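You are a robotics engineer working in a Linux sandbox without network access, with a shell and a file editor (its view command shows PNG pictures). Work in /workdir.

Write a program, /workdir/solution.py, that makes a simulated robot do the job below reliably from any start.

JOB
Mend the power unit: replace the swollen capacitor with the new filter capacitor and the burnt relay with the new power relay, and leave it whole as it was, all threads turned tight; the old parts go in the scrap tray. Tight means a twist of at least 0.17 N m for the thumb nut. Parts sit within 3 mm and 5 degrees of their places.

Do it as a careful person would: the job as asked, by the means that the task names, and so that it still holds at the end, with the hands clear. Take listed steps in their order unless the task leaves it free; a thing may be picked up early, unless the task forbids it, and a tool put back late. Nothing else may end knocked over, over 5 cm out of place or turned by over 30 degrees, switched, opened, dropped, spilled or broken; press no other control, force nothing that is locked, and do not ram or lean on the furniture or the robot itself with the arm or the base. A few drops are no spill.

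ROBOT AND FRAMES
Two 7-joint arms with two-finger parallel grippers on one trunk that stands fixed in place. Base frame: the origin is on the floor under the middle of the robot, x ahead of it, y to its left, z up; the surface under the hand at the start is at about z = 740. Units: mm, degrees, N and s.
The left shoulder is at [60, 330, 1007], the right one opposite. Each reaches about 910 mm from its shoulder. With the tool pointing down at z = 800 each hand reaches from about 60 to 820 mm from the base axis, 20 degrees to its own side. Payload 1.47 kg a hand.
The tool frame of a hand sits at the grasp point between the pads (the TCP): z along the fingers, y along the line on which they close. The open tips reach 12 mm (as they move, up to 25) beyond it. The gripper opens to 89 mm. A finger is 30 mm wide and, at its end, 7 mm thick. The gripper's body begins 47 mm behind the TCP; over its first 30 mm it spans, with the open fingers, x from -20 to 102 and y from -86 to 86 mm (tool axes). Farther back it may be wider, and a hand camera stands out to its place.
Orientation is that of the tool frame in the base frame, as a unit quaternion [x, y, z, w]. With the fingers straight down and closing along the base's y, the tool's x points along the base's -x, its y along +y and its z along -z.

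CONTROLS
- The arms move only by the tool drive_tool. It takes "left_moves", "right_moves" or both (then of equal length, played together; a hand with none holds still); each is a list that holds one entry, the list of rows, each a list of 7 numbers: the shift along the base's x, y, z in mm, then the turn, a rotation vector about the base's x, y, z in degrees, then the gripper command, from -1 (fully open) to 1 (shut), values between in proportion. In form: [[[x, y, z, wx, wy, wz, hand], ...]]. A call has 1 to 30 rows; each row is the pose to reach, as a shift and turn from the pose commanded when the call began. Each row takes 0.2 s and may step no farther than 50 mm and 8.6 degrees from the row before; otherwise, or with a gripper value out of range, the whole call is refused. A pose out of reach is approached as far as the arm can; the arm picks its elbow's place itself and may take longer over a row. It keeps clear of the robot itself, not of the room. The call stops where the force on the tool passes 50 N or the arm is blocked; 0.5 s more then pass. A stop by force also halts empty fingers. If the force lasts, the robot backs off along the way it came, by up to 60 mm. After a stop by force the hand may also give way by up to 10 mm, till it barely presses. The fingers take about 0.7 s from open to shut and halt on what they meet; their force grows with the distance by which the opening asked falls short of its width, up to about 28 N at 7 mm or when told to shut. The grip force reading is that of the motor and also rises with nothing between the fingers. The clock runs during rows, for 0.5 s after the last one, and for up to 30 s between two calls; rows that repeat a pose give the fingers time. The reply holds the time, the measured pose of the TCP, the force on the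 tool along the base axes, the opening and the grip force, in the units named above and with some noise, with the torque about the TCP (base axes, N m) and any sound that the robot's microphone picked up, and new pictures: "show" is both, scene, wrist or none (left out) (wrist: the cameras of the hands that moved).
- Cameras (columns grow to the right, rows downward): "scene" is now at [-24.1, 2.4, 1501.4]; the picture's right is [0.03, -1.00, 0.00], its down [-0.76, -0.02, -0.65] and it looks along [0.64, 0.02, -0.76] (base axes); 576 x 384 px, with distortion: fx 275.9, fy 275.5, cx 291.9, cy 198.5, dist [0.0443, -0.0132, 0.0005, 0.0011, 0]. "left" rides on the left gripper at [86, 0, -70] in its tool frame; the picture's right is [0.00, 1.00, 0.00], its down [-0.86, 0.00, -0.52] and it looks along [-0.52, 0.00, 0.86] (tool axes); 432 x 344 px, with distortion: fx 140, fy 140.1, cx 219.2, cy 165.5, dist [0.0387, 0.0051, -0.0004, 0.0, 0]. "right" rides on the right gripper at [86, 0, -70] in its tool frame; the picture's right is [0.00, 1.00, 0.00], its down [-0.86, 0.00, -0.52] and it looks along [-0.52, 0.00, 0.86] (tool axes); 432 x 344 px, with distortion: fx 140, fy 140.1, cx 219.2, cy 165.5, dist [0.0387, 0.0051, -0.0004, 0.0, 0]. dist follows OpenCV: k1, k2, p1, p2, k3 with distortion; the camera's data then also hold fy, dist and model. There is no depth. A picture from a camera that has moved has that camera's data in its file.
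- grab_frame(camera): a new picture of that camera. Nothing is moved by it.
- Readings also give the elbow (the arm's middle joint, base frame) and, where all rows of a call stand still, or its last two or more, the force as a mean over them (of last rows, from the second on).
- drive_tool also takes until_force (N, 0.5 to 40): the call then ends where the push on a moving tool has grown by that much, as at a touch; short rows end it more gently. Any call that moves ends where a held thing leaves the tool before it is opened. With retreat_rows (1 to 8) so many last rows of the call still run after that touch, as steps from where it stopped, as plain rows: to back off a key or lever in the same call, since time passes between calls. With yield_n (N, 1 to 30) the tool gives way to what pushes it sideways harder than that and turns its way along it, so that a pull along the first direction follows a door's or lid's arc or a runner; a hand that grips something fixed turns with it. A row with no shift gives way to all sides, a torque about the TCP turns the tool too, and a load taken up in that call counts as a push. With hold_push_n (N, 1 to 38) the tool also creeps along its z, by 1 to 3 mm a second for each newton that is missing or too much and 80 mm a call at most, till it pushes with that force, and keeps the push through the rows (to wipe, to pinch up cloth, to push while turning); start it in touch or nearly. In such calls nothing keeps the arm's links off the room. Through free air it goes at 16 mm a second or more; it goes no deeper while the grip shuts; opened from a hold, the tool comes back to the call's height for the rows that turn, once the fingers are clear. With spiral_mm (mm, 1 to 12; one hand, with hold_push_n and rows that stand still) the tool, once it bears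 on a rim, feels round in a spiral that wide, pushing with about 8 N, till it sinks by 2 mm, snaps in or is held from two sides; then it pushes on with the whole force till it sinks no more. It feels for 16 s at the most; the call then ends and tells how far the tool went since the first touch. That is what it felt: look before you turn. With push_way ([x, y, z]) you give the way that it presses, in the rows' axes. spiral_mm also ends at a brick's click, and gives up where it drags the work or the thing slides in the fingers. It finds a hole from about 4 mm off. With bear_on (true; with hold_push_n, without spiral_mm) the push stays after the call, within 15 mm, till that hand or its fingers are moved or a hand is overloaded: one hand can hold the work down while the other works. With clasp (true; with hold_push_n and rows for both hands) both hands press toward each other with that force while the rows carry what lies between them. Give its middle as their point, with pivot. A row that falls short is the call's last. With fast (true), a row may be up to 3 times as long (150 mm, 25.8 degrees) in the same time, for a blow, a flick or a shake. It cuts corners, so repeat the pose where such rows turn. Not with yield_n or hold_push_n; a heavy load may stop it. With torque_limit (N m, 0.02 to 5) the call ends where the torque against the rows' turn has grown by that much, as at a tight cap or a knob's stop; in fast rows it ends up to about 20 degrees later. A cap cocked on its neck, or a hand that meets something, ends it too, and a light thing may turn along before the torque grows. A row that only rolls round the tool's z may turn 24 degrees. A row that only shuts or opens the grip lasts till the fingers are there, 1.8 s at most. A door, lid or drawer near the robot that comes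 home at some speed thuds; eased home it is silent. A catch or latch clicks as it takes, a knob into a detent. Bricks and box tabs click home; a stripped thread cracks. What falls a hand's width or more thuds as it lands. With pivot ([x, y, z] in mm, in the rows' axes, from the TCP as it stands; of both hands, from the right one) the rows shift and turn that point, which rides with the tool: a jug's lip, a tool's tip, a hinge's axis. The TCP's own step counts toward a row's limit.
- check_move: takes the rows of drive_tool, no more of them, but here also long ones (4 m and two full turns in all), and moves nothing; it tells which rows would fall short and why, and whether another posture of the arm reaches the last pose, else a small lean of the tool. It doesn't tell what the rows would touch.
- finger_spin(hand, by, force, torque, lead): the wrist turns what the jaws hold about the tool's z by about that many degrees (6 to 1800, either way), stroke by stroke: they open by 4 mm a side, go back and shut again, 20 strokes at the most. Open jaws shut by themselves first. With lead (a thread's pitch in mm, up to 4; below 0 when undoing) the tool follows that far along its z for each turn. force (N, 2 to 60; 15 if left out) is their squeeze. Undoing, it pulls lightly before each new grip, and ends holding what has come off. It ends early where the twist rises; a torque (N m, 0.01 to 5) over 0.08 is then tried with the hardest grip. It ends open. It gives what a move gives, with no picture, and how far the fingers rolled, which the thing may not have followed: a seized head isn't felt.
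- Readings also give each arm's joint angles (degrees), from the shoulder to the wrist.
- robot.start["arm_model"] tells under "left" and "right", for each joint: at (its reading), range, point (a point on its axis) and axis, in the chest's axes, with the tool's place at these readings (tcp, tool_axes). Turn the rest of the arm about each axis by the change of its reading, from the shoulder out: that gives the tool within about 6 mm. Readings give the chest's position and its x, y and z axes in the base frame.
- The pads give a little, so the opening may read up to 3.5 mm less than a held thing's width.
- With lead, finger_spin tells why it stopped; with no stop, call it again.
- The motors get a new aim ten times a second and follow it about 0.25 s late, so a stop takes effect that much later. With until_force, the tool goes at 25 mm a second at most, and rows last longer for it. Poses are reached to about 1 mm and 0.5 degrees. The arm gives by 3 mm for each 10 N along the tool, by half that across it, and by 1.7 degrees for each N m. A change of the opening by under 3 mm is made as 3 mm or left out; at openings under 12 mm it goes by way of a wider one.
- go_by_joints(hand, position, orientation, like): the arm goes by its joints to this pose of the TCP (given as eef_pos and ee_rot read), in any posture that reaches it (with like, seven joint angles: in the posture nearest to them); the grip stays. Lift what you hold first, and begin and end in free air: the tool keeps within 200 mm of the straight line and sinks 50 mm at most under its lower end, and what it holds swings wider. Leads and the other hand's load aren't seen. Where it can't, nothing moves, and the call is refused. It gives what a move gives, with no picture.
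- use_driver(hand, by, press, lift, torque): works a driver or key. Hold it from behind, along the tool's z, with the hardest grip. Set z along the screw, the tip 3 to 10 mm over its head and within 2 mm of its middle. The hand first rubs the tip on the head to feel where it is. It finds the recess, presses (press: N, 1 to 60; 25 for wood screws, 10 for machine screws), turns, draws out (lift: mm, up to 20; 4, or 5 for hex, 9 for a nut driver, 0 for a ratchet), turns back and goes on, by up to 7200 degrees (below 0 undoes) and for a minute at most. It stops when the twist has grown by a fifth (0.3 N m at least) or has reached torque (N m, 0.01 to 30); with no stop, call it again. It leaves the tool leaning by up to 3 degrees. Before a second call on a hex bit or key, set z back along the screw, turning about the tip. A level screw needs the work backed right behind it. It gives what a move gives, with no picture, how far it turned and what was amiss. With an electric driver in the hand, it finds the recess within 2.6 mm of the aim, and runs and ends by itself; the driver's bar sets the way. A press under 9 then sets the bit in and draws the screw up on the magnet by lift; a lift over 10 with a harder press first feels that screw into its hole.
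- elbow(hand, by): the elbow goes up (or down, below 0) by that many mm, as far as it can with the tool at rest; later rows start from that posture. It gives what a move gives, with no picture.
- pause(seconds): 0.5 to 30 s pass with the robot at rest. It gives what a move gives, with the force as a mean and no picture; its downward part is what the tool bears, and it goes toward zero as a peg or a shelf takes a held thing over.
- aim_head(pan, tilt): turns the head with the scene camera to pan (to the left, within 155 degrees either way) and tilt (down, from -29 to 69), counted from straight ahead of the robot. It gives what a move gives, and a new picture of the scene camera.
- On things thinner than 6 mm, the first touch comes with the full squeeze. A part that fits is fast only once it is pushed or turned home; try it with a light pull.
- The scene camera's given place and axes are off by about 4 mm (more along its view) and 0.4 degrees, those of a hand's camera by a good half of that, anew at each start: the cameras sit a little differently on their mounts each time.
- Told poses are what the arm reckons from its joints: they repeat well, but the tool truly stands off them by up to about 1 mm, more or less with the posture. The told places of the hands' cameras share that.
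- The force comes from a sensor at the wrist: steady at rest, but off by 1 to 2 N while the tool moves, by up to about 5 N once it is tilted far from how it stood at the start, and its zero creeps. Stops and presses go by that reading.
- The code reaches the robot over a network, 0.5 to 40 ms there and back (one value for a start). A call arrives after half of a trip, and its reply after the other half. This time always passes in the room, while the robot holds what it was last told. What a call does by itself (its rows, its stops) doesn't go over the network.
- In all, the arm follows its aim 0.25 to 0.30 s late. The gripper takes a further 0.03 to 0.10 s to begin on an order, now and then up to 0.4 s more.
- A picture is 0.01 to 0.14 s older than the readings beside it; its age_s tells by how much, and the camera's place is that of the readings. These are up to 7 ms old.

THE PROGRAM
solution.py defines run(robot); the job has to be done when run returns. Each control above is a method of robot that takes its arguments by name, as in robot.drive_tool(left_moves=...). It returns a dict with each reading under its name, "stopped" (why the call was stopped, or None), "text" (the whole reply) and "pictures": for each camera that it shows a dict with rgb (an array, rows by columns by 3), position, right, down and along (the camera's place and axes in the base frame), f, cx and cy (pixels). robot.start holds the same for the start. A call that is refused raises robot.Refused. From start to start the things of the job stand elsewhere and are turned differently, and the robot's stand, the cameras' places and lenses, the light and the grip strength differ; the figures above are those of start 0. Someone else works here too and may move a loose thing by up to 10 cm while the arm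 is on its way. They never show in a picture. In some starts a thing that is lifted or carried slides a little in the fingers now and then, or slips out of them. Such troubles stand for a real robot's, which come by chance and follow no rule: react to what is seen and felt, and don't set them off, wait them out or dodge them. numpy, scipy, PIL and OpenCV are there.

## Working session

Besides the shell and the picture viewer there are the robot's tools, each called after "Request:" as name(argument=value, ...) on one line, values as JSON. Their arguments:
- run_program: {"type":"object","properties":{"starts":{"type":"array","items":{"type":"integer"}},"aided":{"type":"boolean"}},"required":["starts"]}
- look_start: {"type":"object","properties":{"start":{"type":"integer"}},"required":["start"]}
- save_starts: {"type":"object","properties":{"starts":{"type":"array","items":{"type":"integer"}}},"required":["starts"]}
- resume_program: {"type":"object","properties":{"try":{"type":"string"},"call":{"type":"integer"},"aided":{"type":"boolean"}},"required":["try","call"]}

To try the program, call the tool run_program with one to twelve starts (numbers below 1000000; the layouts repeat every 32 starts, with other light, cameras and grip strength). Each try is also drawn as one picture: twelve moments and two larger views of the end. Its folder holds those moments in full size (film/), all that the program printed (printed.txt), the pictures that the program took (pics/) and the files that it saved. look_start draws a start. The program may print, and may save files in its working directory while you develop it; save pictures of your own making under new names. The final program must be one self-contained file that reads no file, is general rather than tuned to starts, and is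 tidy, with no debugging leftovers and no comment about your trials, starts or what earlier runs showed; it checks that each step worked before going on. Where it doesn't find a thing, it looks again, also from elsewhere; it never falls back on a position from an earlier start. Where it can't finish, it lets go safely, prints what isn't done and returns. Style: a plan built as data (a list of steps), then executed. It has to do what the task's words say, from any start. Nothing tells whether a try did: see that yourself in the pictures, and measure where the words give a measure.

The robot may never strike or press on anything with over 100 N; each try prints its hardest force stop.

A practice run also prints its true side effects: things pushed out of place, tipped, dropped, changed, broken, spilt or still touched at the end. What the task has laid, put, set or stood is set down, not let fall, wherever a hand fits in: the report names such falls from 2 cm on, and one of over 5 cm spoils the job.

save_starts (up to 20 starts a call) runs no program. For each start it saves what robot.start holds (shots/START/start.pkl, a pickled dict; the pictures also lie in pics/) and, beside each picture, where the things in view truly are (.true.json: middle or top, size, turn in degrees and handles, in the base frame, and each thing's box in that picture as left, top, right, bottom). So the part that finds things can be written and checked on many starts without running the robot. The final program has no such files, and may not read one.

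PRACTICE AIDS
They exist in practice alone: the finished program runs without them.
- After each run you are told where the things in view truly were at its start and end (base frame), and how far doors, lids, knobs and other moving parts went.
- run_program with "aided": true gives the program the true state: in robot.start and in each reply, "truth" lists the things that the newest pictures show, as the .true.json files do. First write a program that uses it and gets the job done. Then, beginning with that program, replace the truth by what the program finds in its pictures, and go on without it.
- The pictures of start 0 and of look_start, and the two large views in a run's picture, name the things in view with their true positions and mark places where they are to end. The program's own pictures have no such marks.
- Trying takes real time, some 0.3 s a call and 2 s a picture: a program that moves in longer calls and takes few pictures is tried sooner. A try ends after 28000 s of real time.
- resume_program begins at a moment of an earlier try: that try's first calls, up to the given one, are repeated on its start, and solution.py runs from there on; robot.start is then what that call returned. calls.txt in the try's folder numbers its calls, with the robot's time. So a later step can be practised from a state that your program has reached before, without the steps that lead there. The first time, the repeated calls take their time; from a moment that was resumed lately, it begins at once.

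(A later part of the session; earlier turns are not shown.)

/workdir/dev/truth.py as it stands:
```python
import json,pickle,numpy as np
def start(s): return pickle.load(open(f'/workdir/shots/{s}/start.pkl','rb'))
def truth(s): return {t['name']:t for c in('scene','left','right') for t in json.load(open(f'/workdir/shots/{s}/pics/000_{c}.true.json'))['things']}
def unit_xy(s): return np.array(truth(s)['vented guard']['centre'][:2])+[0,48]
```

```bash
cd /workdir; cat dev/src/50_skills.py dev/src/90_plan.py
```

```text
# ---------------------------------------------------------------- picking up and setting down

STAND_OFF = 55.0
CARRY = TABLE + 160.0


def withdraw(arm):
    """Let go of anything that isn't properly held, and back away from the work."""
    if not arm.held and arm.command > 0.9:
        arm.open(min(arm.width + 16, OPEN))
    near = arm.hand_gap([arm.aim], arm.rig.obstacles()) < 25 or apart(arm.aim, arm.other.aim) < 120
    back = arm.aim @ shift(z=-50 * near)
    arm.move(back, raised(back, max(CARRY - back[2, 3], 0)), step=15)


def choose_grasp(rig, arm, piece, offering):
    """The handiest grasp that has room and is in reach, with the opening for it; or None."""
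    boxes = rig.room() + rig.obstacles(piece, floor=0)

    def cost(grasp):
        turned = np.linalg.norm(rotvec(grasp[1] @ inv(FINGERS_DOWN)))
        return grasp[0] + 0.05 * turned

    roomy = 0
    for _, tool in sorted(piece.grasps(offering), key=cost):
        way = [tool @ shift(z=-back) for back in (STAND_OFF, STAND_OFF / 2, 0)]
        opening = next((piece.width + play for play in (24, 18, 12)
                        if arm.hand_gap(way, boxes, piece.width + play) > 1), None)
        if opening and arm.reaches(*way, width=opening):
            return tool, opening
        roomy += bool(opening)
        if roomy > 25:
            break
    return None


def pick_up(rig, arm, piece, offering=False):
    """Take a loose piece, whose pose is known, from above and lift it. Tells whether the hand can get at it."""
    for _ in range(5):
        grasp = choose_grasp(rig, arm, piece, offering)
        if not grasp:
            return False
        tool, opening = grasp
        ready = tool @ shift(z=-STAND_OFF)
        if apart(ready, arm.aim) < 8 and np.linalg.norm(rotvec(ready @ inv(arm.aim))) < 10:
            break
        arm.open(opening)
        arm.travel(ready, [tool])
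        rig.watch(arm, piece)
    else:
        raise Slipped(f"the {piece.name} can't be made out well enough")
    arm.go(ready)
    if arm.feel(tool) > 7:
        raise Slipped(f"the {arm.side} hand met something on its way to the {piece.name}")
    arm.shut()
    if not arm.grips(piece):
        raise Slipped(f"the {arm.side} hand missed the {piece.name}")
    arm.hold(piece)
    arm.go(raised(arm.aim, 70), step=12)
    if offering:
        rig.regrip(arm, arm.look())
    return True


def set_down(rig, arm, pose):
    """Lower the held piece to this pose till it rests, let go and lift the hand."""
    piece = arm.held
    tool = pose @ inv(piece.grip)
    arm.travel(raised(tool, 70), [tool])
    arm.go(raised(tool, 22), step=15)
    if not 4 < arm.feel(raised(tool, -12), force=3, step=3) < 20:
        rig.check_holds()
        rig.taken.append(box(pose, (-10, 10), (-10, 10), (-20, 20)))
        raise Slipped(f"the {piece.name} didn't come to rest where it should")
    rig.check_holds()
    arm.move(arm.pose)
    arm.open(piece.width + 16)
    arm.go(raised(arm.aim, 70), step=15)


def lay_aside(rig, arm, wish, yaws):
    """Set the held piece down on bare table, as near to the wished spot as may be."""
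    piece, boxes = arm.held, rig.room() + rig.obstacles(floor=-5)
    for pose in rig.free_poses(piece, wish, yaws)[:400:3]:
        way = [raised(pose, up) @ inv(piece.grip) for up in (70, 0)]
        if arm.hand_gap(way, boxes, piece.width + 16) > 1 and arm.reaches(*way):
            return set_down(rig, arm, pose)
    raise Failed(f"there is no free spot for the {piece.name}")


def fetch(rig, arm, piece, offering=False):
    """Get a loose piece into this hand. If the hand can't take it as it lies, move it to a better spot first."""
    for _ in range(3):
        if piece.holder is arm:
            return
        if not piece.holder:
            for hand in (arm, arm.other):
                if rig.inspect(hand, piece):
                    if hand is arm and pick_up(rig, arm, piece, offering):
                        return
                    if pick_up(rig, hand, piece):
                        break
            else:
                raise Slipped(f"neither hand can get at the {piece.name}")
        handy = 180 - heading(-piece.pose[:3, 2]) if piece.lies else -heading(piece.pose[:3, 0])
        lay_aside(rig, piece.holder, rig.unit.middle[:2] + (-140, 30),
                  [handy + off for off in (0, 30, -30, 60, -60, 90, -90, 120, -120)])
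    raise Slipped(f"the {piece.name} won't come to lie well")


# ---------------------------------------------------------------- from hand to hand

def taking_pose(part, pose):
    """The right hand's pose for taking the offered part by its head, as deep as the left hand allows; or None."""
    left = part.holder
    theirs, ours = hand_balls(part.width), np.vstack([hand_balls(part.width + play) for play in (0, 10, 22)])
    for depth in np.arange(21.0, 9.0, -0.5):
        tool = pose @ part.head_grasp(depth)
        between = np.linalg.norm(carry(tool, ours[:, :3])[:, None] - carry(left.pose, theirs[:, :3]), axis=-1)
        if (between - ours[:, 3:] - theirs[:, 3]).min() > 2:
            return tool
    return None


def offering_pose(rig, part):
    """A pose in which the left hand shows the part's head to the right hand, and both arms have room."""
    left, right, boxes = rig.left, rig.right, rig.room() + rig.obstacles()
    level = turn(x=180) @ aligning(-part.grip[:3, 2], (1, 0, 0))
    level = shift(*-carry(level @ part.grip, part.bounds[0].pose[:3, 3])) @ level
    for offset in ((-140, -20, 160), (-140, -90, 180), (-170, 30, 200)):
        for bearing, dip in ((60, 20), (80, 20), (40, 20), (90, 0)):
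            for roll in (0, 45, -45, 90, -90):
                tool = shift(*offset + rig.unit.pose[:3, 3]) @ turn(z=bearing) @ turn(y=dip) @ turn(x=roll) @ level
                ways = [[tool @ part.grip @ turn(z=angle) @ part.head_grasp(depth) for depth in (-15, 21)]
                        for angle in (0, 90, 180, 270)]
                if (left.hand_gap([tool], boxes) > 15 and right.hand_gap(sum(ways, []), boxes) > 10
                        and left.reaches(tool, tool @ shift(z=-50)) and all(right.reaches(*way) for way in ways)):
                    return tool
    raise Slipped(f"there is no room to pass the {part.name} from hand to hand")


def read_key(rig, part, view):
    """Turn the held part's frame so that its key mark is at -y. Tells whether the view shows that mark."""
    holder = part.holder
    pose = rig.held_pose(part, view, (1.5, 1.5, 1.5, 1, 1.2, 1)) if apart(view.tool, holder.pose) > 1 else part.pose
    angle = (read_stripe if part.is_round else read_label)(view, pose)
    if angle is not None and part.is_round:
        fine, _ = snap(part.shape + STRIPE, pose @ turn(z=angle), [view], (0.3, 0.3, 0.1, 0.1, 0.1, 5), pose)
        angle = rotvec(inv(pose) @ fine)[2]
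    if angle is not None:
        part.grip = part.grip @ turn(z=angle)
    return angle is not None


def hand_over(rig, part):
    """The right hand takes the part from the left one by its head, with the key mark under one finger."""
    left, right = rig.left, rig.right
    tool = offering_pose(rig, part)
    left.travel(tool, [tool @ shift(z=-50)])
    right.open(part.width + 22)
    view = left.look()
    rig.regrip(left, view)
    if part.is_round:
        viewpoints = [over(0, 0, part.length + 40, 90 + angle) for angle in (60, -60, 120, -120, 180, 0)]
    else:
        viewpoints = [turn(z=angle) @ part.head_grasp(-15) for angle in (0, 90, -90, 180)]
    while not read_key(rig, part, view):
        if not viewpoints:
            raise Slipped(f"the {part.name}'s key mark can't be made out")
        right.travel(part.pose @ viewpoints.pop(0))
        view = right.look()
    ready = part.pose @ part.head_grasp(-15)
    if apart(view.tool, ready) > 3:
        right.travel(ready, [part.pose @ part.head_grasp(21)])
        view = right.look()
    pose = rig.held_pose(part, view, (1, 1, 1, 0.3, 0.5, 0.3))
    tool = taking_pose(part, pose)
    if tool is None:
        withdraw(right)
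        rig.park(right)
        lay_aside(rig, left, rig.unit.middle[:2] + (-140, 60), range(0, 360, 30))
        raise Slipped(f"too little of the {part.name} stands out of the left hand")
    right.go(shift(*26 * pose[:3, 2]) @ tool)
    if right.feel(tool) > 3:
        raise Slipped(f"the right hand met something on its way to the {part.name}")
    right.shut()
    if not right.grips(part):
        raise Slipped(f"the right hand missed the {part.name}")
    left.open(part.width + 22)
    right.hold(part, pose)
    left.go(left.aim @ shift(z=-50))
    rig.park(left)


# ---------------------------------------------------------------- work on the unit

def hover(rig, arm, tool_for, height):
    """Bring a hand over a place on the unit and measure the unit from there. Gives the last view."""
    rig.park(arm.other)
    for _ in range(4):
        rig.find(rig.unit)
        arm.travel(raised(tool_for(), height), [tool_for()])
        view, off = rig.watch(arm, rig.unit)
        if off < 12:
            return view
    raise Slipped("the power unit can't be made out well enough")


def grip_fitted(rig, arm, piece, depth):
    """Shut a hand on a piece that sits on the unit."""
    def tool():
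        return piece.place @ piece.head_grasp(depth)

    rig.find(rig.unit)
    arm.open()
    hover(rig, arm, tool, CARRY - tool()[2, 3])
    arm.open(piece.width + 20)
    arm.go(raised(tool(), depth + 8))
    if arm.feel(tool()) > 3:
        raise Slipped(f"the {arm.side} hand met something on its way to the {piece.name}")
    arm.shut()
    if not arm.grips(piece):
        raise Slipped(f"the {arm.side} hand missed the {piece.name}")


def lift_off(arm, piece):
    """Draw the gripped piece straight up from the unit."""
    arm.hold(piece)
    arm.go(raised(arm.aim, 24), step=3)
    arm.go(at_height(arm.aim, CARRY), step=15)


class Seating:
    """Feeling a held piece into its place. Offsets are (x, y, yaw) from that place; heights are over the seat."""

    def __init__(self, rig, piece, heights):
        self.rig, self.arm, self.piece, self.offset = rig, piece.holder, piece, (0, 0, 0)
        rig.regrip(self.arm, hover(rig, self.arm, lambda: self.tool(0), heights[0]))
        for height in heights[1:]:
            self.arm.go(self.tool(height), step=12)
            view, off = rig.watch(self.arm, rig.unit)
            rig.regrip(self.arm, view)
            if off > 8:
                raise Slipped("the power unit has moved")
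        self.arm.rest()
        self.zero, self.rim = self.arm.force, None

    def tool(self, height, offset=None):
        x, y, yaw = self.offset if offset is None else offset
        return self.piece.place @ flat(x, y, height, yaw) @ inv(self.piece.grip)

    @property
    def height(self):
        return (self.arm.pose - self.tool(0))[2, 3]

    def _peck(self, offset):
        self.arm.move(self.tool(self.rim + 3), self.tool(self.rim + 3, offset), self.tool(self.rim + 3, offset),
                      self.tool(self.rim - 3.5, offset), step=2.5, hold=3)
        self.offset = offset
        self.rig.check_holds()
        return self.height

    def enter(self, aside, offsets):
        """Touch the rim beside the opening, then tap at these offsets till the piece sinks lower than that."""
        self.offset = (0, aside, 0)
        self.arm.go(self.tool(17), step=8)
        if not self.arm.feel(self.tool(-2), force=3, step=2) or self.height > 15:
            raise Slipped(f"the {self.piece.name} didn't meet the unit where it should")
        self.rim = self.height
        self.rim = max(self._peck(self.offset), self._peck((0, -aside, 0)))
        if not any(self._peck(offset) < self.rim - 0.9 for offset in offsets):
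            raise Slipped(f"the {self.piece.name} found no way in")

    def let_go(self):
        self.arm.move(self.arm.pose)
        self.arm.open(self.piece.width + 16)
        self.piece.fitted = True
        self.arm.go(at_height(self.arm.aim, CARRY), step=15)


def tapping_pattern(x, y, yaw, rings):
    """Offsets in steps of these sizes, the likeliest first."""
    steps = np.array(np.meshgrid(*[np.arange(-count, count + 1) for count in rings])).reshape(3, -1).T
    unlikely = np.sum((steps / (np.array(rings) + 0.01)) ** 2, 1)
    return [tuple(step * (x, y, yaw)) for step in steps[np.argsort(unlikely, kind="stable")][:30]]


def plug(rig, part):
    """Feel the part's pins into the socket, push it home and try it with a light pull."""
    seating, arm = Seating(rig, part, (80, 35)), part.holder
    seating.enter(3.5, tapping_pattern(1.8, 1.3, 3.5, (3, 1, 2 if part.is_round else 1)))
    for _ in range(24):
        force = arm.force - seating.zero
        if "snap" in str(arm.rig.reply.get("heard")) or abs(force[2]) > 32:
            break
        arm.move(shift(*0.3 * force[:2], -1.5) @ arm.aim, hold=2)
    seated = seating.height
    arm.move(raised(arm.pose, 2.5), step=3, hold=3)
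    if seated > seating.rim - 6.5 or seating.height > seated + 2:
        raise Slipped(f"the {part.name} didn't snap home")
    seating.let_go()


def cover(rig, guard):
    """Feel the guard over the stud, then turn it a little till it drops over its pegs."""
    seating, arm = Seating(rig, guard, (78, 30)), guard.holder
    seating.enter(5, tapping_pattern(1.6, 1.6, 0, (3, 2, 0)))
    x, y, _ = seating.offset
    for yaw in (0, 1.5, -1.5, 3, -3, 4.5, -4.5):
        arm.move(seating.tool(seating.rim - 2), seating.tool(seating.rim - 2, (x, y, yaw)), step=3)
        seating.offset = x, y, yaw
        arm.feel(seating.tool(seating.rim - 14), force=5, step=2)
        if seating.height < seating.rim - 7:
            return seating.let_go()
    raise Slipped("the guard won't go down over its pegs")


TIGHT = 0.17


def tighten(arm, nut):
    """Run the nut down its thread, and try with a slow turn that it bears more than the twist that is asked for."""
    for _ in range(8):
        if "twist" not in arm.spin(by=1800, lead=1, torque=1.5 * TIGHT):
            continue
        arm.shut()
        if not arm.grips(nut):
            break
        start, slack = arm.aim, arm.twist
        stopped = arm.move(*[start @ turn(z=angle) for angle in np.arange(1.0, 16.0)], torque_limit=1.25 * TIGHT)
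        twist = abs(arm.twist - slack)
        arm.open(nut.width + 16)
        if stopped or twist > 1.15 * TIGHT:
            return
    raise Slipped("the thumb nut doesn't come tight")


# ---------------------------------------------------------------- the steps of the job

def survey(rig):
    """Find the table, then the unit and all that stands round it."""
    arms = (rig.left, rig.right)
    if not rig.table:
        rig.table = find_table([arm.view_of(rig.robot.start["pictures"][arm.side]) for arm in arms])
    for nudge in (shift(z=-40), shift(x=60), shift(x=-120)):
        if not rig.table:
            rig.right.go(nudge @ rig.right.aim)
            rig.table = find_table([arm.look() for arm in arms])
    if not rig.table:
        raise Failed("the table is nowhere to be seen")
    needed = [thing for thing in rig.things if not thing.fitted]
    for views in rig.overviews():
        for thing in needed:
            if thing.pose is None and (thing is rig.unit or rig.unit.pose is not None):
                rig.spot(thing, views)
        if all(thing.pose is not None for thing in needed if thing is not rig.poster):
            return
    raise Failed("not to be seen: " + ", ".join(thing.name for thing in needed if thing.pose is None))


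def unscrew(rig, arm, nut):
    """Spin the nut off its stud and lay it aside."""
    if nut.fitted:
        grip_fitted(rig, arm, nut, 11)
        if not any("come off" in arm.spin(by=-1800, lead=-1) for _ in range(8)):
            raise Slipped("the thumb nut doesn't come off")
        arm.hold(nut, arm.pose @ inv(nut.head_grasp(11)))
        arm.go(at_height(arm.aim, CARRY), step=10)
    if nut.holder:
        lay_aside(rig, arm, rig.unit.middle[:2] + (-140, -50), [yaw - heading(nut.pose[:3, 0]) for yaw in (0, 180)])
    rig.find(nut)


def uncover(rig, arm, guard):
    """Lift the guard off and stand it aside."""
    if guard.fitted:
        grip_fitted(rig, arm, guard, 24)
        lift_off(arm, guard)
    if guard.holder:
        lay_aside(rig, arm, rig.unit.middle[:2] + (-150, -170),
                  [yaw - heading(guard.pose[:3, 0]) for yaw in (0, -45, -90, 45)])
    rig.find(guard)


def pull(rig, arm, part):
    """Pull an old part from its socket."""
    if part.fitted:
        grip_fitted(rig, arm, part, 22)
        lift_off(arm, part)


def view_tray(rig, arm):
    view = rig.inspect(arm, rig.tray, 150)
    if not view:
        raise Slipped("the scrap tray is out of reach")
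    return view


def tray_has_gained(rig, arm):
    """Look into the tray, and tell whether there is more scrap in it than at the last look."""
    arm.open()
    view, points = view_tray(rig, arm), grid((-60, 61), (-45, 46), 18, 3)
    scrap = points[view.shows("brown", carry(rig.tray.pose, points)) > 0.3]
    if len(scrap) < len(rig.scrap) + 30:
        return False
    rig.scrap = scrap
    return True


def discard(rig, arm, part):
    """Set an old part down on a free spot in the tray."""
    if part.pose is None and tray_has_gained(rig, arm):
        return
    fetch(rig, arm, part)
    view_tray(rig, arm)
    tray, boxes = rig.tray.pose, rig.room() + rig.obstacles(floor=-5)
    spots = grid((-40, 41), (-20, 21), 0, 10).reshape(-1, 3)
    room = np.linalg.norm(spots[:, None, :2] - rig.scrap[:, :2], axis=-1)
    room = np.sort(np.c_[room, np.full((len(spots), 4), 45)], 1)[:, 3]
    along = wrap(heading(tray[:3, 0]) - heading(-arm.pose[:3, 0]), 180)
    for spot in spots[np.argsort(0.2 * np.linalg.norm(spots, axis=1) - room)]:
        for yaw in (along, wrap(along + 90, 180)):
            pose = part.resting(*carry(tray, spot)[:2], TABLE + TRAY_FLOOR, yaw)
            way = [raised(pose, up) @ inv(part.grip) for up in (70, 0)]
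            if arm.hand_gap(way, boxes, part.width + 16) > -2 and arm.reaches(*way):
                set_down(rig, arm, pose)
                part.seen = None
                if tray_has_gained(rig, arm):
                    return
                raise Slipped(f"the {part.name} isn't in the scrap tray")
    raise Slipped("there is no free spot in the scrap tray")


def renew(rig, arm, part):
    """Plug a new part into its socket."""
    if part.holder is not arm:
        fetch(rig, arm.other, part, offering=True)
        hand_over(rig, part)
    plug(rig, part)


def put_back(rig, arm, guard):
    """Put the guard back over the parts."""
    fetch(rig, arm, guard)
    if guard.grip[1, 1] < 0:
        guard.grip = guard.grip @ turn(z=180)
    cover(rig, guard)


def screw_on(rig, arm, nut):
    """Start the nut on its stud and turn it tight."""
    if not nut.fitted:
        fetch(rig, arm, nut)
        nut.grip = nut.grip @ turn(z=heading(nut.grip[1, :3]) - 90)
        Seating(rig, nut, (40,)).enter(5, tapping_pattern(2.2, 2.2, 0, (2, 1, 0)))
        nut.holder, nut.fitted, arm.held = None, True, None
    else:
        grip_fitted(rig, arm, nut, 11)
    tighten(arm, nut)
    arm.go(at_height(arm.aim, CARRY), step=15)


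def stand_clear(rig):
    for arm in (rig.right, rig.left):
        rig.park(arm)


# The steps after a vital one can't be taken unless it has worked.
Step = namedtuple("Step", "what action hand piece vital", defaults=[None, None, True])
PLAN = [
    Step("find the unit, the tray and the new parts", survey),
    Step("take the thumb nut off", unscrew, "left", "thumb nut"),
    Step("take the guard off", uncover, "left", "guard"),
    Step("pull the swollen capacitor", pull, "right", "swollen capacitor"),
    Step("put the swollen capacitor in the scrap tray", discard, "right", "swollen capacitor", vital=False),
    Step("plug in the filter capacitor", renew, "right", "filter capacitor"),
    Step("pull the burnt relay", pull, "right", "burnt relay"),
    Step("put the burnt relay in the scrap tray", discard, "right", "burnt relay", vital=False),
    Step("plug in the power relay", renew, "right", "power relay"),
    Step("put the guard back", put_back, "left", "guard"),
    Step("screw the thumb nut tight", screw_on, "left", "thumb nut"),
    Step("take the hands clear", stand_clear),
]
ATTEMPTS = 6


def carry_out(rig, step):
    """Do a step. Each attempt goes on from what the one before has left."""
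    arguments = (getattr(rig, step.hand), rig.pieces[step.piece]) if step.piece else ()
    for _ in range(ATTEMPTS):
        try:
            return step.action(rig, *arguments)
        except Slipped as trouble:
            print(f"{step.what}: {trouble}")
            for arm in (rig.right, rig.left):
                withdraw(arm)
    raise Failed(f"{ATTEMPTS} attempts went wrong")


def let_go_safely(rig):
    """Set down whatever the hands hold, and take them away."""
    for arm in (rig.right, rig.left):
        try:
            withdraw(arm)
            if arm.held:
                lay_aside(rig, arm, arm.pose[:2, 3], range(0, 360, 45))
            rig.park(arm)
        except (Slipped, Failed) as trouble:
            print(f"clearing the {arm.side} hand: {trouble}")


def run(robot):
    rig, undone = Rig(robot), list(PLAN)
    for step in PLAN:
        try:
            carry_out(rig, step)
            undone.remove(step)
        except Failed as trouble:
            print(f"Can't {step.what}: {trouble}.")
            if rig.table:
                let_go_safely(rig)
            if step.vital:
                break
    print("Not done: " + "; ".join(step.what for step in undone) if undone else "The power unit is mended.")
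```

```bash
cd /workdir; cat dev/dbg.py dev/show.py dev/fake.py dev/sub.py dev/build.sh; ls runs; ls runs/015_start1 | head -80; ls dev
```

```text
# ================= DEV LOGGING =================
import pickle, time, traceback, sys, builtins
_log = open("log.txt", "w", buffering=1)
def print(*a, **k):
    builtins.print(*a, file=_log)
    if isinstance(a[0], str) and not a[0].startswith(("[", " ", "=")): builtins.print(*a)
np.set_printoptions(precision=1, suppress=True, linewidth=200)
_D = dict(n=0, calls=0, truth={}, fits=[])
_NAMES = {"guard": "vented guard"}
def _t(rig): return "[%d %.0fs]" % (_D["calls"], rig.reply["time_s"])
_call = Rig.call
def _call2(s, name, **kw):
    r = _call(s, name, **kw); _D["calls"] += 1
    a = s.left if kw.get("hand") == "left" or "left_moves" in kw else s.right
    ex = {k: v for k, v in s.reply.items() if 'joints allow' not in k and not k.startswith(('left_', 'right_', 'chest', 'head', 'time', 'text', 'pictures', 'truth', 'stopped', 'arm_model'))}
    if ex or (r and 'force on the tool changed' not in r): print(_t(s), name, str(ex)[:150], str(r)[:110], 'z %.1f w %.1f' % (a.pose[2, 3], a.width))
    return r
Rig.call = _call2
def _slim(rig): return {k: v for k, v in rig.reply.items() if k not in ("pictures", "text")}
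def _state(rig):
    return dict(reply=_slim(rig), table=rig.table, scrap=rig.scrap, taken=[tuple(b) for b in rig.taken], calls=_D["calls"],
                things={t.name: (t.seen, t.fitted, t.holder and t.holder.side, getattr(t, "grip", None)) for t in rig.things},
                arms={a.side: (a.aim, a.command, a.mounts) for a in (rig.left, rig.right)}, overview=[getattr(v, "n", 0) for v in rig.overview])
_wd = withdraw
def withdraw(arm):
    if arm.side == "right": pickle.dump(_state(arm.rig), open("trouble%03d.pkl" % _D["calls"], "wb"))
    _wd(arm)
def _look(s):
    s.rest(1)
    rep = s.rig.robot.grab_frame(camera=s.side); _D["calls"] += 1
    _D["truth"] = {t['name']: t for t in rep.get('truth', [])}; _D["n"] += 1
    n = len(s.mounts); v = s.view_of(rep["pictures"][s.side]); v.n = _D["n"]
    if len(s.mounts) > n: print("   mount", s.side, (inv(NOMINAL_MOUNT) @ s.mounts[-1][0])[:3, 3], "%.2f" % s.mounts[-1][1])
    pickle.dump(dict(reply=_slim(s.rig), pic=rep["pictures"][s.side], truth=_D["truth"], tool=s.pose, w=s.width, side=s.side, mount=inv(v.tool) @ v.pose, table=s.rig.table, call=_D["calls"],
                     state={t.name: (t.pose, t.fitted, t.holder and t.holder.side) for t in s.rig.things}, other=s.other.pose), open("v%03d.pkl" % v.n, "wb"))
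    return v
Arm.look = _look
def _err(thing, pose, axes=LEVEL):
    t = _D["truth"].get(_NAMES.get(thing.name, thing.name))
    if pose is None: return "none"
    c = carry(pose, (0, 0, (thing.length - thing.pins) / 2) if isinstance(thing, Piece) else (0, 0, 45 if 'unit' in thing.name else 11))
    lies = abs(pose[2, 2]) < 0.7
    yaw = heading(-pose[:3, 2]) if lies else heading(pose[:3, 0]) - 90 * ('tray' not in thing.name)
    out = "at %s yaw %.1f tilt %.0f" % (c, yaw, np.degrees(np.arccos(np.clip(pose[2, 2], -1, 1))))
    if t: out += " ERR %s yaw %.1f (tilt %s)" % ((c - t['centre']) @ axes[:3, :3], wrap(yaw - t['yaw']), t['tilt'])
    return out
_settle = Rig._settle
def _settle2(s, thing, pose, views, *a, **k):
    r = _settle(s, thing, pose, views, *a, **k); _D["fits"].append(round(float(r[1]), 2)); return r
Rig._settle = _settle2
_spot = Rig.spot
def _spot2(s, thing, views, *a, **k):
    _D["fits"] = []; t = time.process_time(); r = _spot(s, thing, views, *a, **k)
    print(_t(s), "v%d" % getattr(views[-1], 'n', 0), "spot", thing.name, _err(thing, thing.seen), sorted(_D["fits"])[::-1][:3], "%.1fs" % (time.process_time() - t))
    pickle.dump((thing.name, thing.seen), open("f%03d_%s.pkl" % (getattr(views[-1], 'n', 0), thing.name[:7].replace(' ', '_')), "wb")); return r
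Rig.spot = _spot2
_held = Rig.held_pose
def _held2(s, piece, view, *a):
    _D["fits"] = []; r = _held(s, piece, view, *a); ax = piece.holder.pose
    print(_t(s), "v%d" % view.n, "held", piece.name, "moved", (carry(r, piece.shape.middle) - carry(piece.pose, piece.shape.middle)) @ ax[:3, :3], rotvec(r @ inv(piece.pose)) @ ax[:3, :3], _D["fits"], "ERR" + _err(piece, r, ax).partition("ERR")[2])
    pickle.dump((piece.name, r), open("f%03d_%s.pkl" % (view.n, piece.name[:7].replace(' ', '_')), "wb")); return r
Rig.held_pose = _held2
_rk = read_key
def read_key(rig, part, view):
    g = part.grip; r = _rk(rig, part, view); print("   key", r, "%.1f" % rotvec(inv(g) @ part.grip)[2]); return r
_pk = Seating._peck
def _pk2(s, o):
    r = _pk(s, o); print("   peck", np.array(o, float), "h %.2f rim %.2f" % (r, s.rim), s.arm.force - s.zero, "at", (s.arm.pose - s.tool(0, (0, 0, 0)))[:2, 3]); return r
Seating._peck = _pk2
_lg = Seating.let_go
def _lg2(s):
    print("   let go h %.2f rim %.2f" % (s.height, s.rim), s.arm.force - s.zero); _lg(s)
Seating.let_go = _lg2
_shut = Arm.shut
def _shut2(s):
    r = _shut(s); print(_t(s.rig), "shut", s.side, r, "grip", s._reading("gripper_force"), s.force); return r
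Arm.shut = _shut2
_co = carry_out
def carry_out(rig, step):
    pickle.dump(_state(rig), open("step%02d.pkl" % PLAN.index(step), "wb"))
    t = time.time(); print("==", step.what, _t(rig)); _co(rig, step); print("   real %.0fs" % (time.time() - t))
_thg = tray_has_gained
def tray_has_gained(rig, arm):
    n = len(rig.scrap); r = _thg(rig, arm); print("   tray", n, len(rig.scrap), r); return r
_run = run
def run(robot):
    try: _run(robot)
    except Exception: print(traceback.format_exc())
# usage: show.py run n[:size] ...   draws saved views with the fits made in them
from vis import *
SH={'power_u':UNIT,'scrap_t':TRAY,'poster':POSTER,'thumb_n':NUT,'guard':GUARD,'swollen':OLD_CAPACITOR,'burnt_r':OLD_RELAY,'filter_':CAPACITOR+STRIPE,'power_r':RELAY}
def rundir(r): return glob.glob(f'/workdir/runs/{r}*')[0]
def load(r,n):
    d=pickle.load(open(f'{rundir(r)}/v{n:03d}.pkl','rb')); return View(d['pic'],d['tool'],d['w'],d['mount']).without_hand(),d
if __name__=='__main__':
    ims=[]; r=None
    for a in sys.argv[1:]:
        if '_' in a: r=a; continue
        p=a.split(':'); n=int(p[0]); v,d=load(r,n)
        items=[(SH[f.split('/')[-1][5:-4]],pickle.load(open(f,'rb'))[1]) for f in sorted(glob.glob(f'{rundir(r)}/f{n:03d}_*'))]
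        items=[i for i in items if i[1] is not None]; items.sort(key=lambda i:len(i[0].edges) if i[0] is not UNIT else 1e5)
        if len(p)>1:
            size=int(p[1]); c=(float(p[2]),float(p[3])) if len(p)>2 else None if items else (216,180)
            ims.append(draw(v,items,size,400/size,centre=c,text=f'{r} {n}'))
        else: ims.append(draw(v,items,(432,344),1.25,centre=(216,172),text=f'{r} {n}'))
    sheet(ims,3 if any(':' not in a and '_' not in a for a in sys.argv[1:]) else 4)
from show import *
class FR:
    class Refused(Exception): pass
def rig_at(r,n,s):
    v,d=load(r,n); R=FR(); R.start=dict(start(s%32)); g=Rig(R); g.table=d['table']
    for t in g.things:
        pose,fitted,holder=d['state'][t.name]; t.seen=pose; t.fitted=fitted
        if holder: a=getattr(g,holder); t.holder=a; a.held=t; t.grip=inv(d['tool'] if holder==d['side'] else d['other'])@pose
    if 'reply' in d: g.reply=d['reply']; g.left.aim=g.left.pose; g.right.aim=g.right.pose
    for a in (g.left,g.right): a.mounts=[(d['mount'],1)]*6
    return g,v,d
def why(arm,*poses,width=None):
    f=arm.chain.postures(poses[0],arm.joints); way=[p for a,b in zip(poses,poses[1:]) for p in poses_between(a,b,25,10)]
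    P=arm.chain.follow(f,[poses[0]]+way); room=arm.rig.room(); hand=arm.balls(width)
    for q in P[::4]:
        m,r=arm.chain.balls(q,hand); r=r+arm.LINK_MARGIN*(np.arange(len(r))<10); G=np.array([(distance_to([b],m)-r).min(0) for b in room]); k=np.unravel_index(G.argmin(),G.shape)
        print(np.round(q[-1]),'play %.0f gap %.0f box %d ball %d'%(arm.chain.play(q).min(),G.min(),k[0],k[1]))
def restore(g,st):
    g.table=st['table']; g.scrap=st['scrap']; g.taken=[Box(*b) for b in st['taken']]
    for t in g.things:
        t.seen,t.fitted,h,t.grip=st['things'][t.name]
        if h: t.holder=getattr(g,h); t.holder.held=t
    for a in(g.left,g.right): a.aim,a.command,a.mounts=st['arms'][a.side]
def rig_from(r,name):
    st=pickle.load(open(f'{rundir(r)}/{name}.pkl','rb')); s=int(rundir(r).split('start')[-1]); R=FR(); R.start=dict(start(s%32)); g=Rig(R); g.reply=st['reply']; restore(g,st)
    g.overview=[load(r,n)[0] for n in st['overview']]; return g
def sub(p,*pairs):
    p='/workdir/dev/'+(p if p=='dbg.py' else 'src/'+p); s=open(p).read()
    for a,b in pairs:
        assert s.count(a)==1,(s.count(a),a)
        s=s.replace(a,b)
    open(p,'w').write(s)
def between(p,a,b,new):
    p='/workdir/dev/'+(p if p=='dbg.py' else 'src/'+p); s=open(p).read(); i=s.index(a); j=s.index(b,i) if b else len(s)
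    open(p,'w').write(s[:i]+new+s[j:])
#!/bin/bash
cd /workdir; cat dev/src/*.py "$@" > solution.py; python3 -c "import ast;ast.parse(open('solution.py').read())"
003_start0
004_start0
005_start0
006_start0
007_start0
008_start0
009_start0
010_start0
011_start0
012_start0
013_start0
013_start1
013_start2
014_start1
015_start1
calls.txt
f002_filter_.pkl
f002_poster.pkl
f002_power_r.pkl
f002_power_u.pkl
f002_scrap_t.pkl
f003_power_u.pkl
f004_power_u.pkl
f005_power_u.pkl
f006_scrap_t.pkl
f007_scrap_t.pkl
f008_filter_.pkl
f009_filter_.pkl
f010_filter_.pkl
f011_filter_.pkl
f012_filter_.pkl
f013_filter_.pkl
f013_power_u.pkl
f014_filter_.pkl
f014_power_u.pkl
f015_filter_.pkl
f015_power_u.pkl
f016_filter_.pkl
f016_power_u.pkl
f017_filter_.pkl
f017_power_u.pkl
f018_filter_.pkl
f018_power_u.pkl
f019_filter_.pkl
f019_power_u.pkl
f020_filter_.pkl
f020_power_u.pkl
f021_filter_.pkl
f021_power_u.pkl
f022_filter_.pkl
f022_power_u.pkl
film
film.png
log.txt
pics
printed.txt
solution.py
step00.pkl
step01.pkl
step02.pkl
step03.pkl
step04.pkl
step05.pkl
trouble131.pkl
trouble174.pkl
trouble217.pkl
trouble260.pkl
trouble303.pkl
trouble346.pkl
trouble348.pkl
v001.pkl
v002.pkl
v003.pkl
v004.pkl
v005.pkl
v006.pkl
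v007.pkl
v008.pkl
v009.pkl
v010.pkl
v011.pkl
v012.pkl
v013.pkl
v014.pkl
v015.pkl
v016.pkl
v017.pkl
v018.pkl
v019.pkl
v020.pkl
v021.pkl
v022.pkl
avg.py
build.sh
dbg.py
e1.py
e2.py
e3.py
e4.py
e5.py
e6.py
e7.py
e8.py
e9.py
fake.py
geo.py
kin.py
layouts.pkl
lib0.py
mont.py
mounts.pkl
show.py
src
sub.py
t1.py
t10.py
t11.py
t12.py
t2.py
t3.py
t4.py
t5.py
t6.py
t7.py
t8.py
t9.py
truth.py
vis.py
```

```bash
cd /workdir; grep -v peck runs/015_start1/log.txt | cut -c1-220 | sed -n 1,80p; grep peck runs/015_start1/log.txt | head -40 | cut -c1-150; cat dev/vis.py
```

```text
== find the unit, the tray and the new parts [0 0s]
   mount left [-0.   1.7  0.5] 0.95
   mount right [ 1.7 -0.1  5.6] 0.96
[10 14s] v2 spot power unit at [663.3 129.6 783.9] yaw -90.7 tilt 0 ERR [-1.7 -0.4 -1.1] yaw -0.7 (tilt 0) [1.2, 1.15, 0.29] 0.3s
[10 14s] v2 spot scrap tray at [686.7 -84.8 751.2] yaw 174.4 tilt 0 ERR [-3.3  2.2  0.2] yaw -179.6 (tilt 0) [1.32, 1.32, 0.89] 0.3s
[10 14s] v2 spot poster at [850.8 130.9 751.3] yaw -94.8 tilt 0 [1.55, 1.52, 0.87] 1.1s
[10 14s] v2 spot filter capacitor at [529.6 140.6 754.6] yaw -59.1 tilt 90 ERR [-0.4 -0.4 -0.4] yaw -2.1 (tilt 90) [1.12, 0.76, 0.65] 1.6s
[10 14s] v2 spot power relay at [676.9 280.3 752.7] yaw 67.8 tilt 90 ERR [ 3.9  4.3 -0.3] yaw -87.2 (tilt 90) [1.26, 1.17, 1.17] 1.2s
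   real 15s
== take the thumb nut off [10 14s]
   mount left [0.  1.5 0.8] 0.99
[17 29s] v3 spot power unit at [665.1 129.9 784.4] yaw -89.5 tilt 0 ERR [ 0.1 -0.1 -0.6] yaw 0.5 (tilt 0) [1.47, 1.47, 0.69] 0.3s
[22 36s] shut left 22.4 grip 28.1 [-0.3  0.6  0.3]
[23 102s] finger_spin {'fingers rolled': -1030.0, 'strokes': 6} None z 853.3 w 34.3
[24 174s] finger_spin {'fingers rolled': -920.0, 'strokes': 6} None z 857.4 w 34.3
[25 204s] finger_spin {'fingers rolled': -360.0, 'strokes': 3} it has come off its thread and is still held z 863.2 w 22.4
   real 165s
== take the guard off [35 223s]
   mount left [0.  1.5 0.8] 0.99
[39 227s] v4 spot power unit at [664.6 129.9 784.9] yaw -89.6 tilt 0 ERR [-0.4 -0.1 -0.1] yaw 0.4 (tilt 0) [1.51, 1.14, 0.62] 0.2s
[44 234s] shut left 55.9 grip 28.3 [-0.2  0.1  0.8]
   real 27s
== pull the swollen capacitor [55 254s]
   mount right [ 1.7 -0.1  5.6] 0.94
[65 268s] v5 spot power unit at [666.1 129.3 785.1] yaw -90.8 tilt 0 ERR [ 1.1 -0.7  0.1] yaw -0.8 (tilt 0) [1.64, 1.64, 1.09] 0.3s
[70 275s] shut right 30.0 grip 28.0 [-0.3  2.5  0.7]
[71 278s] drive_tool {'heard': 'pop'} None z 844.3 w 30.0
   real 18s
== put the swollen capacitor in the scrap tray [72 279s]
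[75 282s] v6 spot scrap tray at [691.7 -87.1 751.6] yaw -5.5 tilt 0 ERR [ 1.7 -0.1  0.6] yaw 0.5 (tilt 0) [1.68, 1.68, 1.51] 0.2s
   mount right [ 1.7 -0.1  5.6] 0.98
[87 296s] v7 spot scrap tray at [692.2 -87.1 752.3] yaw -5.3 tilt 0 ERR [ 2.2 -0.1  1.3] yaw 0.7 (tilt 0) [1.51, 1.48, 1.47] 0.2s
   tray 0 107 True
   real 12s
== plug in the filter capacitor [87 296s]
   mount left [0.  1.5 0.8] 0.99
[97 313s] v8 spot filter capacitor at [529.8 140.9 754.7] yaw -57.9 tilt 90 ERR [-0.2 -0.1 -0.3] yaw -0.9 (tilt 90) [1.02, 0.99, 0.99] 0.8s
[101 320s] v9 spot filter capacitor at [531.  139.4 754.9] yaw -56.2 tilt 90 ERR [ 1.  -1.6 -0.1] yaw 0.8 (tilt 90) [1.4, 1.35, 1.35] 0.9s
[105 327s] shut left 30.0 grip 27.7 [0.2 0.1 0.1]
[108 330s] v10 held filter capacitor moved [-1.3 -0.4  1. ] [-0.3  1.2 -0.5] [1.41, 1.23] ERR [ 0.2 -0.6  0.7] yaw 104.2 (tilt 90)
[112 336s] v11 held filter capacitor moved [-0.6  0.   0.4] [-0.2 -0.1 -0.4] [1.29, 1.29] ERR [ 0.1 -0.9  1.2] yaw 3.3 (tilt 68)
   key True -1.0
[117 345s] v12 held filter capacitor moved [ 0.2  1.9 -0.4] [ 0.1  0.1 -0.2] [0.89, 0.89] ERR [0.3 1.  0.7] yaw 3.5 (tilt 68)
[121 350s] shut right 30.0 grip 28.5 [-0.3 -0.2  0.8]
plug in the filter capacitor: the right arm's move was refused: it found no way there; nothing moved
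[136 369s] v13 spot power unit at [665.1 128.  785.3] yaw -92.1 tilt 0 ERR [ 2.1 -1.   0.3] yaw -1.1 (tilt 0) [1.46] 0.1s
[136 369s] v13 held filter capacitor moved [ 0.  -0.2  2.4] [-0.1  0.4  0. ] [0.9, 0.89] ERR [-1.7  0.2  2.5] yaw 7.9 (tilt 1)
[139 371s] v14 spot power unit at [665.1 126.5 785.8] yaw -92.4 tilt 0 ERR [ 2.1 -2.5  0.8] yaw -1.4 (tilt 0) [1.27] 0.1s
[139 371s] v14 held filter capacitor moved [-0.7 -0.1  0.6] [-0.1  0.5 -0. ] [0.91, 0.92] ERR [-2.1 -0.1  3.6] yaw 8.2 (tilt 1)
plug in the filter capacitor: the filter capacitor found no way in
[179 477s] v15 spot power unit at [664.7 127.6 786. ] yaw -92.4 tilt 0 ERR [ 1.7 -1.4  1. ] yaw -1.4 (tilt 0) [1.32] 0.1s
[179 477s] v15 held filter capacitor moved [-0.5  0.   1.3] [ 0. -1.  0.] [0.86, 0.87] ERR [-2.8  0.4  3.2] yaw 10.4 (tilt 2)
[182 480s] v16 spot power unit at [665.2 126.  786.2] yaw -92.9 tilt 0 ERR [ 2.2 -3.   1.2] yaw -1.9 (tilt 0) [1.16] 0.1s
[182 480s] v16 held filter capacitor moved [-0.4  0.1  0.5] [ 0.   0.4 -0.1] [0.88, 0.87] ERR [-3.   0.3  3.8] yaw 10.6 (tilt 1)
plug in the filter capacitor: the filter capacitor found no way in
[222 585s] v17 spot power unit at [665.2 128.3 786.6] yaw -92.4 tilt 0 ERR [ 2.2 -0.7  1.6] yaw -1.4 (tilt 0) [1.32] 0.1s
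[222 585s] v17 held filter capacitor moved [-0.4 -0.   1.8] [-0.   0.4 -0.3] [0.82, 0.83] ERR [-2.6  0.1  3.4] yaw 11.3 (tilt 0)
[225 588s] v18 spot power unit at [665.5 125.3 786.8] yaw -92.9 tilt 0 ERR [ 2.5 -3.7  1.8] yaw -1.9 (tilt 0) [1.16] 0.1s
[225 588s] v18 held filter capacitor moved [-0.5 -0.1  0.5] [-0.1  0.4 -0.2] [0.86, 0.88] ERR [-3.3  0.6  4. ] yaw 10.9 (tilt 1)
plug in the filter capacitor: the filter capacitor found no way in
[265 693s] v19 spot power unit at [665.1 127.8 786.7] yaw -92.5 tilt 0 ERR [ 2.1 -1.2  1.7] yaw -1.5 (tilt 0) [1.23] 0.1s
[265 693s] v19 held filter capacitor moved [-0.6 -0.1  1.6] [-0.2 -0.6 -0.3] [0.83, 0.88] ERR [-2.2  0.3  3.7] yaw 11.3 (tilt 1)
[268 696s] v20 spot power unit at [665.8 128.6 787.1] yaw -92.8 tilt 0 ERR [ 2.8 -0.4  2.1] yaw -1.8 (tilt 0) [1.19] 0.1s
[268 696s] v20 held filter capacitor moved [-0.3 -0.2  0.3] [-0.2  0.5 -0.2] [0.79, 0.86] ERR [-3.  -0.2  4.3] yaw 11.4 (tilt 1)
plug in the filter capacitor: the filter capacitor found no way in
[308 802s] v21 spot power unit at [665.6 128.9 787.5] yaw -92.5 tilt 0 ERR [ 1.6 -0.1  2.5] yaw -1.5 (tilt 0) [1.27] 0.1s
[308 802s] v21 held filter capacitor moved [-1.3 -0.2 -0.6] [ 0.   2.7 -0.3] [0.72, 0.73] ERR [-4.2  0.   3.2] yaw 12.4 (tilt 2)
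[311 804s] v22 spot power unit at [666.2 128.7 787.5] yaw -93.0 tilt 1 ERR [ 2.2 -0.3  2.5] yaw -2.0 (tilt 0) [1.24] 0.0s
[311 804s] v22 held filter capacitor moved [ 1.3 -0.1  0.1] [ 0.   3.5 -0.2] [0.65, 0.76] ERR [-2.6 -0.4  4. ] yaw 12.4 (tilt 2)
plug in the filter capacitor: the filter capacitor found no way in
Can't plug in the filter capacitor: 6 attempts went wrong.
Not done: plug in the filter capacitor; pull the burnt relay; put the burnt relay in the scrap tray; plug in the power relay; put the guard back; screw the thumb nut tight; take the hands clear
   peck [0.  3.5 0. ] h 2.81 rim 2.81 [-1.9 -0.9  3.8] at [-0.   3.8]
   peck [ 0.  -3.5  0. ] h 2.82 rim 2.81 [-1.1 -0.3  3.1] at [ 0.4 -2.9]
   peck [0. 0. 0.] h 3.01 rim 2.82 [-1.2 -0.5  3.8] at [0.8 0.4]
   peck [-1.8  0.   0. ] h 2.81 rim 2.82 [-0.9 -0.4  3.5] at [-1.2  0.5]
   peck [1.8 0.  0. ] h 2.72 rim 2.82 [-1.3 -0.4  3.3] at [2.5 0.4]
   peck [ 0.   0.  -3.5] h 2.81 rim 2.82 [-1.1 -0.6  3.2] at [0.4 0.3]
   peck [0.  0.  3.5] h 2.81 rim 2.82 [ 0.  -0.   3.1] at [0.7 0.3]
   peck [-1.8  0.  -3.5] h 2.71 rim 2.82 [-0.8 -0.1  3.3] at [-1.7  0.8]
   peck [-1.8  0.   3.5] h 2.61 rim 2.82 [-0.7 -0.4  3.2] at [-1.7  0.1]
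   peck [ 1.8  0.  -3.5] h 2.92 rim 2.82 [-1.4 -0.4  3.3] at [2.2 0.3]
   peck [1.8 0.  3.5] h 2.92 rim 2.82 [ 0.6 -0.1  2.7] at [2.5 0.1]
   peck [-3.6  0.   0. ] h 3.00 rim 2.82 [-1.  -0.4  3.4] at [-3.3  0.4]
   peck [3.6 0.  0. ] h 2.82 rim 2.82 [-1.2 -0.4  3.3] at [3.9 0.1]
   peck [-3.6  0.  -3.5] h 2.80 rim 2.82 [-1.1 -0.8  4. ] at [-3.1  0.8]
   peck [-3.6  0.   3.5] h 2.80 rim 2.82 [-0.7 -0.2  3.6] at [-2.9  0.4]
   peck [ 3.6  0.  -3.5] h 2.72 rim 2.82 [-0.5  0.1  3.3] at [3.9 0.2]
   peck [3.6 0.  3.5] h 2.72 rim 2.82 [-1.4 -0.5  3.4] at [ 3.6 -0.2]
   peck [ 0.  -1.3  0. ] h 2.81 rim 2.82 [-0.7 -0.5  3.3] at [ 0.2 -1. ]
   peck [0.  1.3 0. ] h 2.71 rim 2.82 [-1.8 -0.9  3.9] at [0.2 1.1]
   peck [ 0.  0. -7.] h 2.81 rim 2.82 [-0.9 -0.4  3.3] at [-0.   0.6]
   peck [0. 0. 7.] h 2.81 rim 2.82 [-1.  -0.2  3.5] at [ 0.1 -0.1]
   peck [-5.4  0.   0. ] h 2.60 rim 2.82 [-0.5  0.1  3.2] at [-5.3  0.2]
   peck [5.4 0.  0. ] h 4.32 rim 2.82 [-1.2 -0.9  4.7] at [6.1 0.1]
   peck [-1.8 -1.3  0. ] h 4.41 rim 2.82 [-1.2 -0.8  4.2] at [-1.  -0.9]
   peck [ 1.8 -1.3  0. ] h 4.42 rim 2.82 [-1.3 -0.8  5.1] at [ 2.2 -1.3]
   peck [-1.8  1.3  0. ] h 4.31 rim 2.82 [-2.1 -1.1  4.6] at [-1.8  1.6]
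   peck [1.8 1.3 0. ] h 4.31 rim 2.82 [-1.5 -0.6  4.8] at [2.1 1. ]
   peck [-1.8  0.  -7. ] h 4.31 rim 2.82 [-0.5 -0.9  4.5] at [-1.1  0.7]
   peck [-1.8  0.   7. ] h 4.41 rim 2.82 [-0.7 -0.5  4.7] at [-1.2 -0.1]
   peck [ 1.8  0.  -7. ] h 4.32 rim 2.82 [-0.9 -0.1  5.2] at [2.3 0.8]
   peck [1.8 0.  7. ] h 4.42 rim 2.82 [-1.1 -0.5  4.5] at [ 2.3 -0.4]
   peck [ 0.  -1.3 -3.5] h 4.41 rim 2.82 [-1.4 -0.7  4.8] at [ 0.4 -1.3]
   peck [0.  3.5 0. ] h 1.95 rim 2.05 [-1.6 -1.5  4.3] at [0.1 3.1]
   peck [ 0.  -3.5  0. ] h 2.08 rim 2.05 [-1.  -0.8  3.9] at [-0.2 -3.7]
   peck [0. 0. 0.] h 2.17 rim 2.08 [-1.  -0.9  3.9] at [0.4 0.1]
   peck [-1.8  0.   0. ] h 2.27 rim 2.08 [-0.8 -0.5  3.6] at [-1.4  0.2]
   peck [1.8 0.  0. ] h 2.17 rim 2.08 [-0.9 -0.8  4. ] at [2.4 0.2]
   peck [ 0.   0.  -3.5] h 1.97 rim 2.08 [-0.4 -0.8  4.2] at [0.6 0.6]
   peck [0.  0.  3.5] h 1.97 rim 2.08 [-1.  -0.8  4. ] at [ 0.4 -0.4]
   peck [-1.8  0.  -3.5] h 2.16 rim 2.08 [-0.2  0.1  3.2] at [-1.6  0.7]
# dev helpers: load the program's source and draw fits
import sys,glob,pickle,numpy as np,cv2
sys.path.insert(0,'/workdir/dev')
from truth import *
for f in sorted(glob.glob('/workdir/dev/src/*.py')): exec(compile(open(f).read(),f,'exec'))
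np.set_printoptions(precision=2,suppress=True,linewidth=200)
def tool_of(st,side):
    T=shift(*st[side+'_eef_pos']); T[:3,:3]=Rot.from_quat(st[side+'_ee_rot']).as_matrix(); return T
def start_view(s,side,mount=None):
    st=start(s); return View(st['pictures'][side],tool_of(st,side),st[side+'_width'],NOMINAL_MOUNT if mount is None else mount)
def draw(view,items,size=70,sc=5,centre=None,text='',gamma=0.8,mask=False,image=None):
    """items: (shape,pose[,colour])"""
    c=view.pixels(carry(items[0][1],items[0][0].middle)) if centre is None else np.array(centre,float)
    w,h=(size,size) if np.isscalar(size) else size
    o=np.round(c-[w/2,h/2])
    M=np.array([[sc,0,-o[0]*sc+(sc-1)/2],[0,sc,-o[1]*sc+(sc-1)/2]])
    src=view.rgb if image is None else image
    if mask: src=src*(0.6+0.4*view.clear[...,None])+0.25*(1-view.clear[...,None])*[0,1,0]
    im=cv2.warpAffine((np.clip(src*0.8,0,1)**gamma*255).astype('u1'),M,(int(w*sc),int(h*sc)),flags=cv2.INTER_CUBIC)
    for it in items:
        shape,pose=it[:2]; col=it[2] if len(it)>2 else (0,255,0)
        pts,ac,off,tr=edge_offsets(shape,pose,view,1.5)
        if not len(pts): continue
        for p,a,d,t in zip(view.pixels(carry(pose,pts)),ac,off,tr):
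            q=M@[*p,1]; cv2.circle(im,(int(q[0]*16),int(q[1]*16)),14,col if abs(d)<0.75 and t>0.4 else (255,0,255),-1,cv2.LINE_AA,4)
    cv2.putText(im,text,(3,12),0,0.42,(255,255,0)); return im
def sheet(ims,cols,out='/workdir/v/m.png'):
    h=max(i.shape[0] for i in ims); w=max(i.shape[1] for i in ims)
    W=np.zeros((h*((len(ims)+cols-1)//cols),w*cols,3),'u1')
    for k,i in enumerate(ims): W[k//cols*h:k//cols*h+i.shape[0],k%cols*w:k%cols*w+i.shape[1]]=i
    cv2.imwrite(out,W[...,::-1])
M0={'left':NOMINAL_MOUNT@shift(-1.7,0.25,-0.45),'right':NOMINAL_MOUNT@shift(-0.63,-2.0,0.11)}
def told(p):
    T=shift(*p['position']); T[:3,:3]=np.array([p['right'],p['down'],p['along']]).T; return T
def old_view(name,side='right',w=89):
    d=pickle.load(open(f'/workdir/runs/{name}.pkl','rb'))
    tool=d['tool'] if 'tool' in d else shift(*({'right':(0.1,1.5,0.2),'left':(-.8,-.5,.2)}[side]))@told(d['pic'])@inv(NOMINAL_MOUNT)
    return View(d['pic'],tool,d.get('w',w),M0[side])
def orth(v,U,z,xr,yr,res,step=10):
    xs=np.arange(xr[1],xr[0],-res); ys=np.arange(yr[1],yr[0],-res)
    X=carry(U,np.stack(np.broadcast_arrays(xs[:,None],ys[None,:],z),-1))
    im=(np.clip(v.read(v.rgb,v.pixels(X),cv2.INTER_CUBIC)*0.8,0,1)**0.8*255).astype('u1')
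    for x in np.arange(np.ceil(xr[0]/step)*step,xr[1],step):
        r=int(round((xr[1]-x)/res)); cv2.putText(im,f'{x:.0f}',(0,r+4),0,0.35,(255,0,0))
        for y in np.arange(np.ceil(yr[0]/step)*step,yr[1],step): cv2.circle(im,(int(round((yr[1]-y)/res)),r),1,(0,255,0),-1)
    for y in np.arange(np.ceil(yr[0]/step)*step,yr[1],2*step): cv2.putText(im,f'{y:.0f}',(int(round((yr[1]-y)/res))-8,10),0,0.35,(255,0,0))
    return im

def lying(x,y,z,az):
    return flat(x,y,z,az)@turn(y=-90)@turn(z=90)
def true_part(T,name):
    t=T[name]; h=12 if 'cap' in name else 9
    return lying(*t['centre'],t['yaw'])@shift(z=-h)
import os
def mounts():
    if not os.path.exists('/workdir/dev/mounts.pkl'):
        pickle.dump({(s,c):find_mount(start(s)['pictures'][c],start(s)[c+'_width'])[0] for s in range(32) for c in('left','right')},open('/workdir/dev/mounts.pkl','wb'))
    return pickle.load(open('/workdir/dev/mounts.pkl','rb'))
```

```bash
cd /workdir/dev; python3 show.py 015_start1 10 11 12 13 14 15; echo
```

```text
(no output)
```

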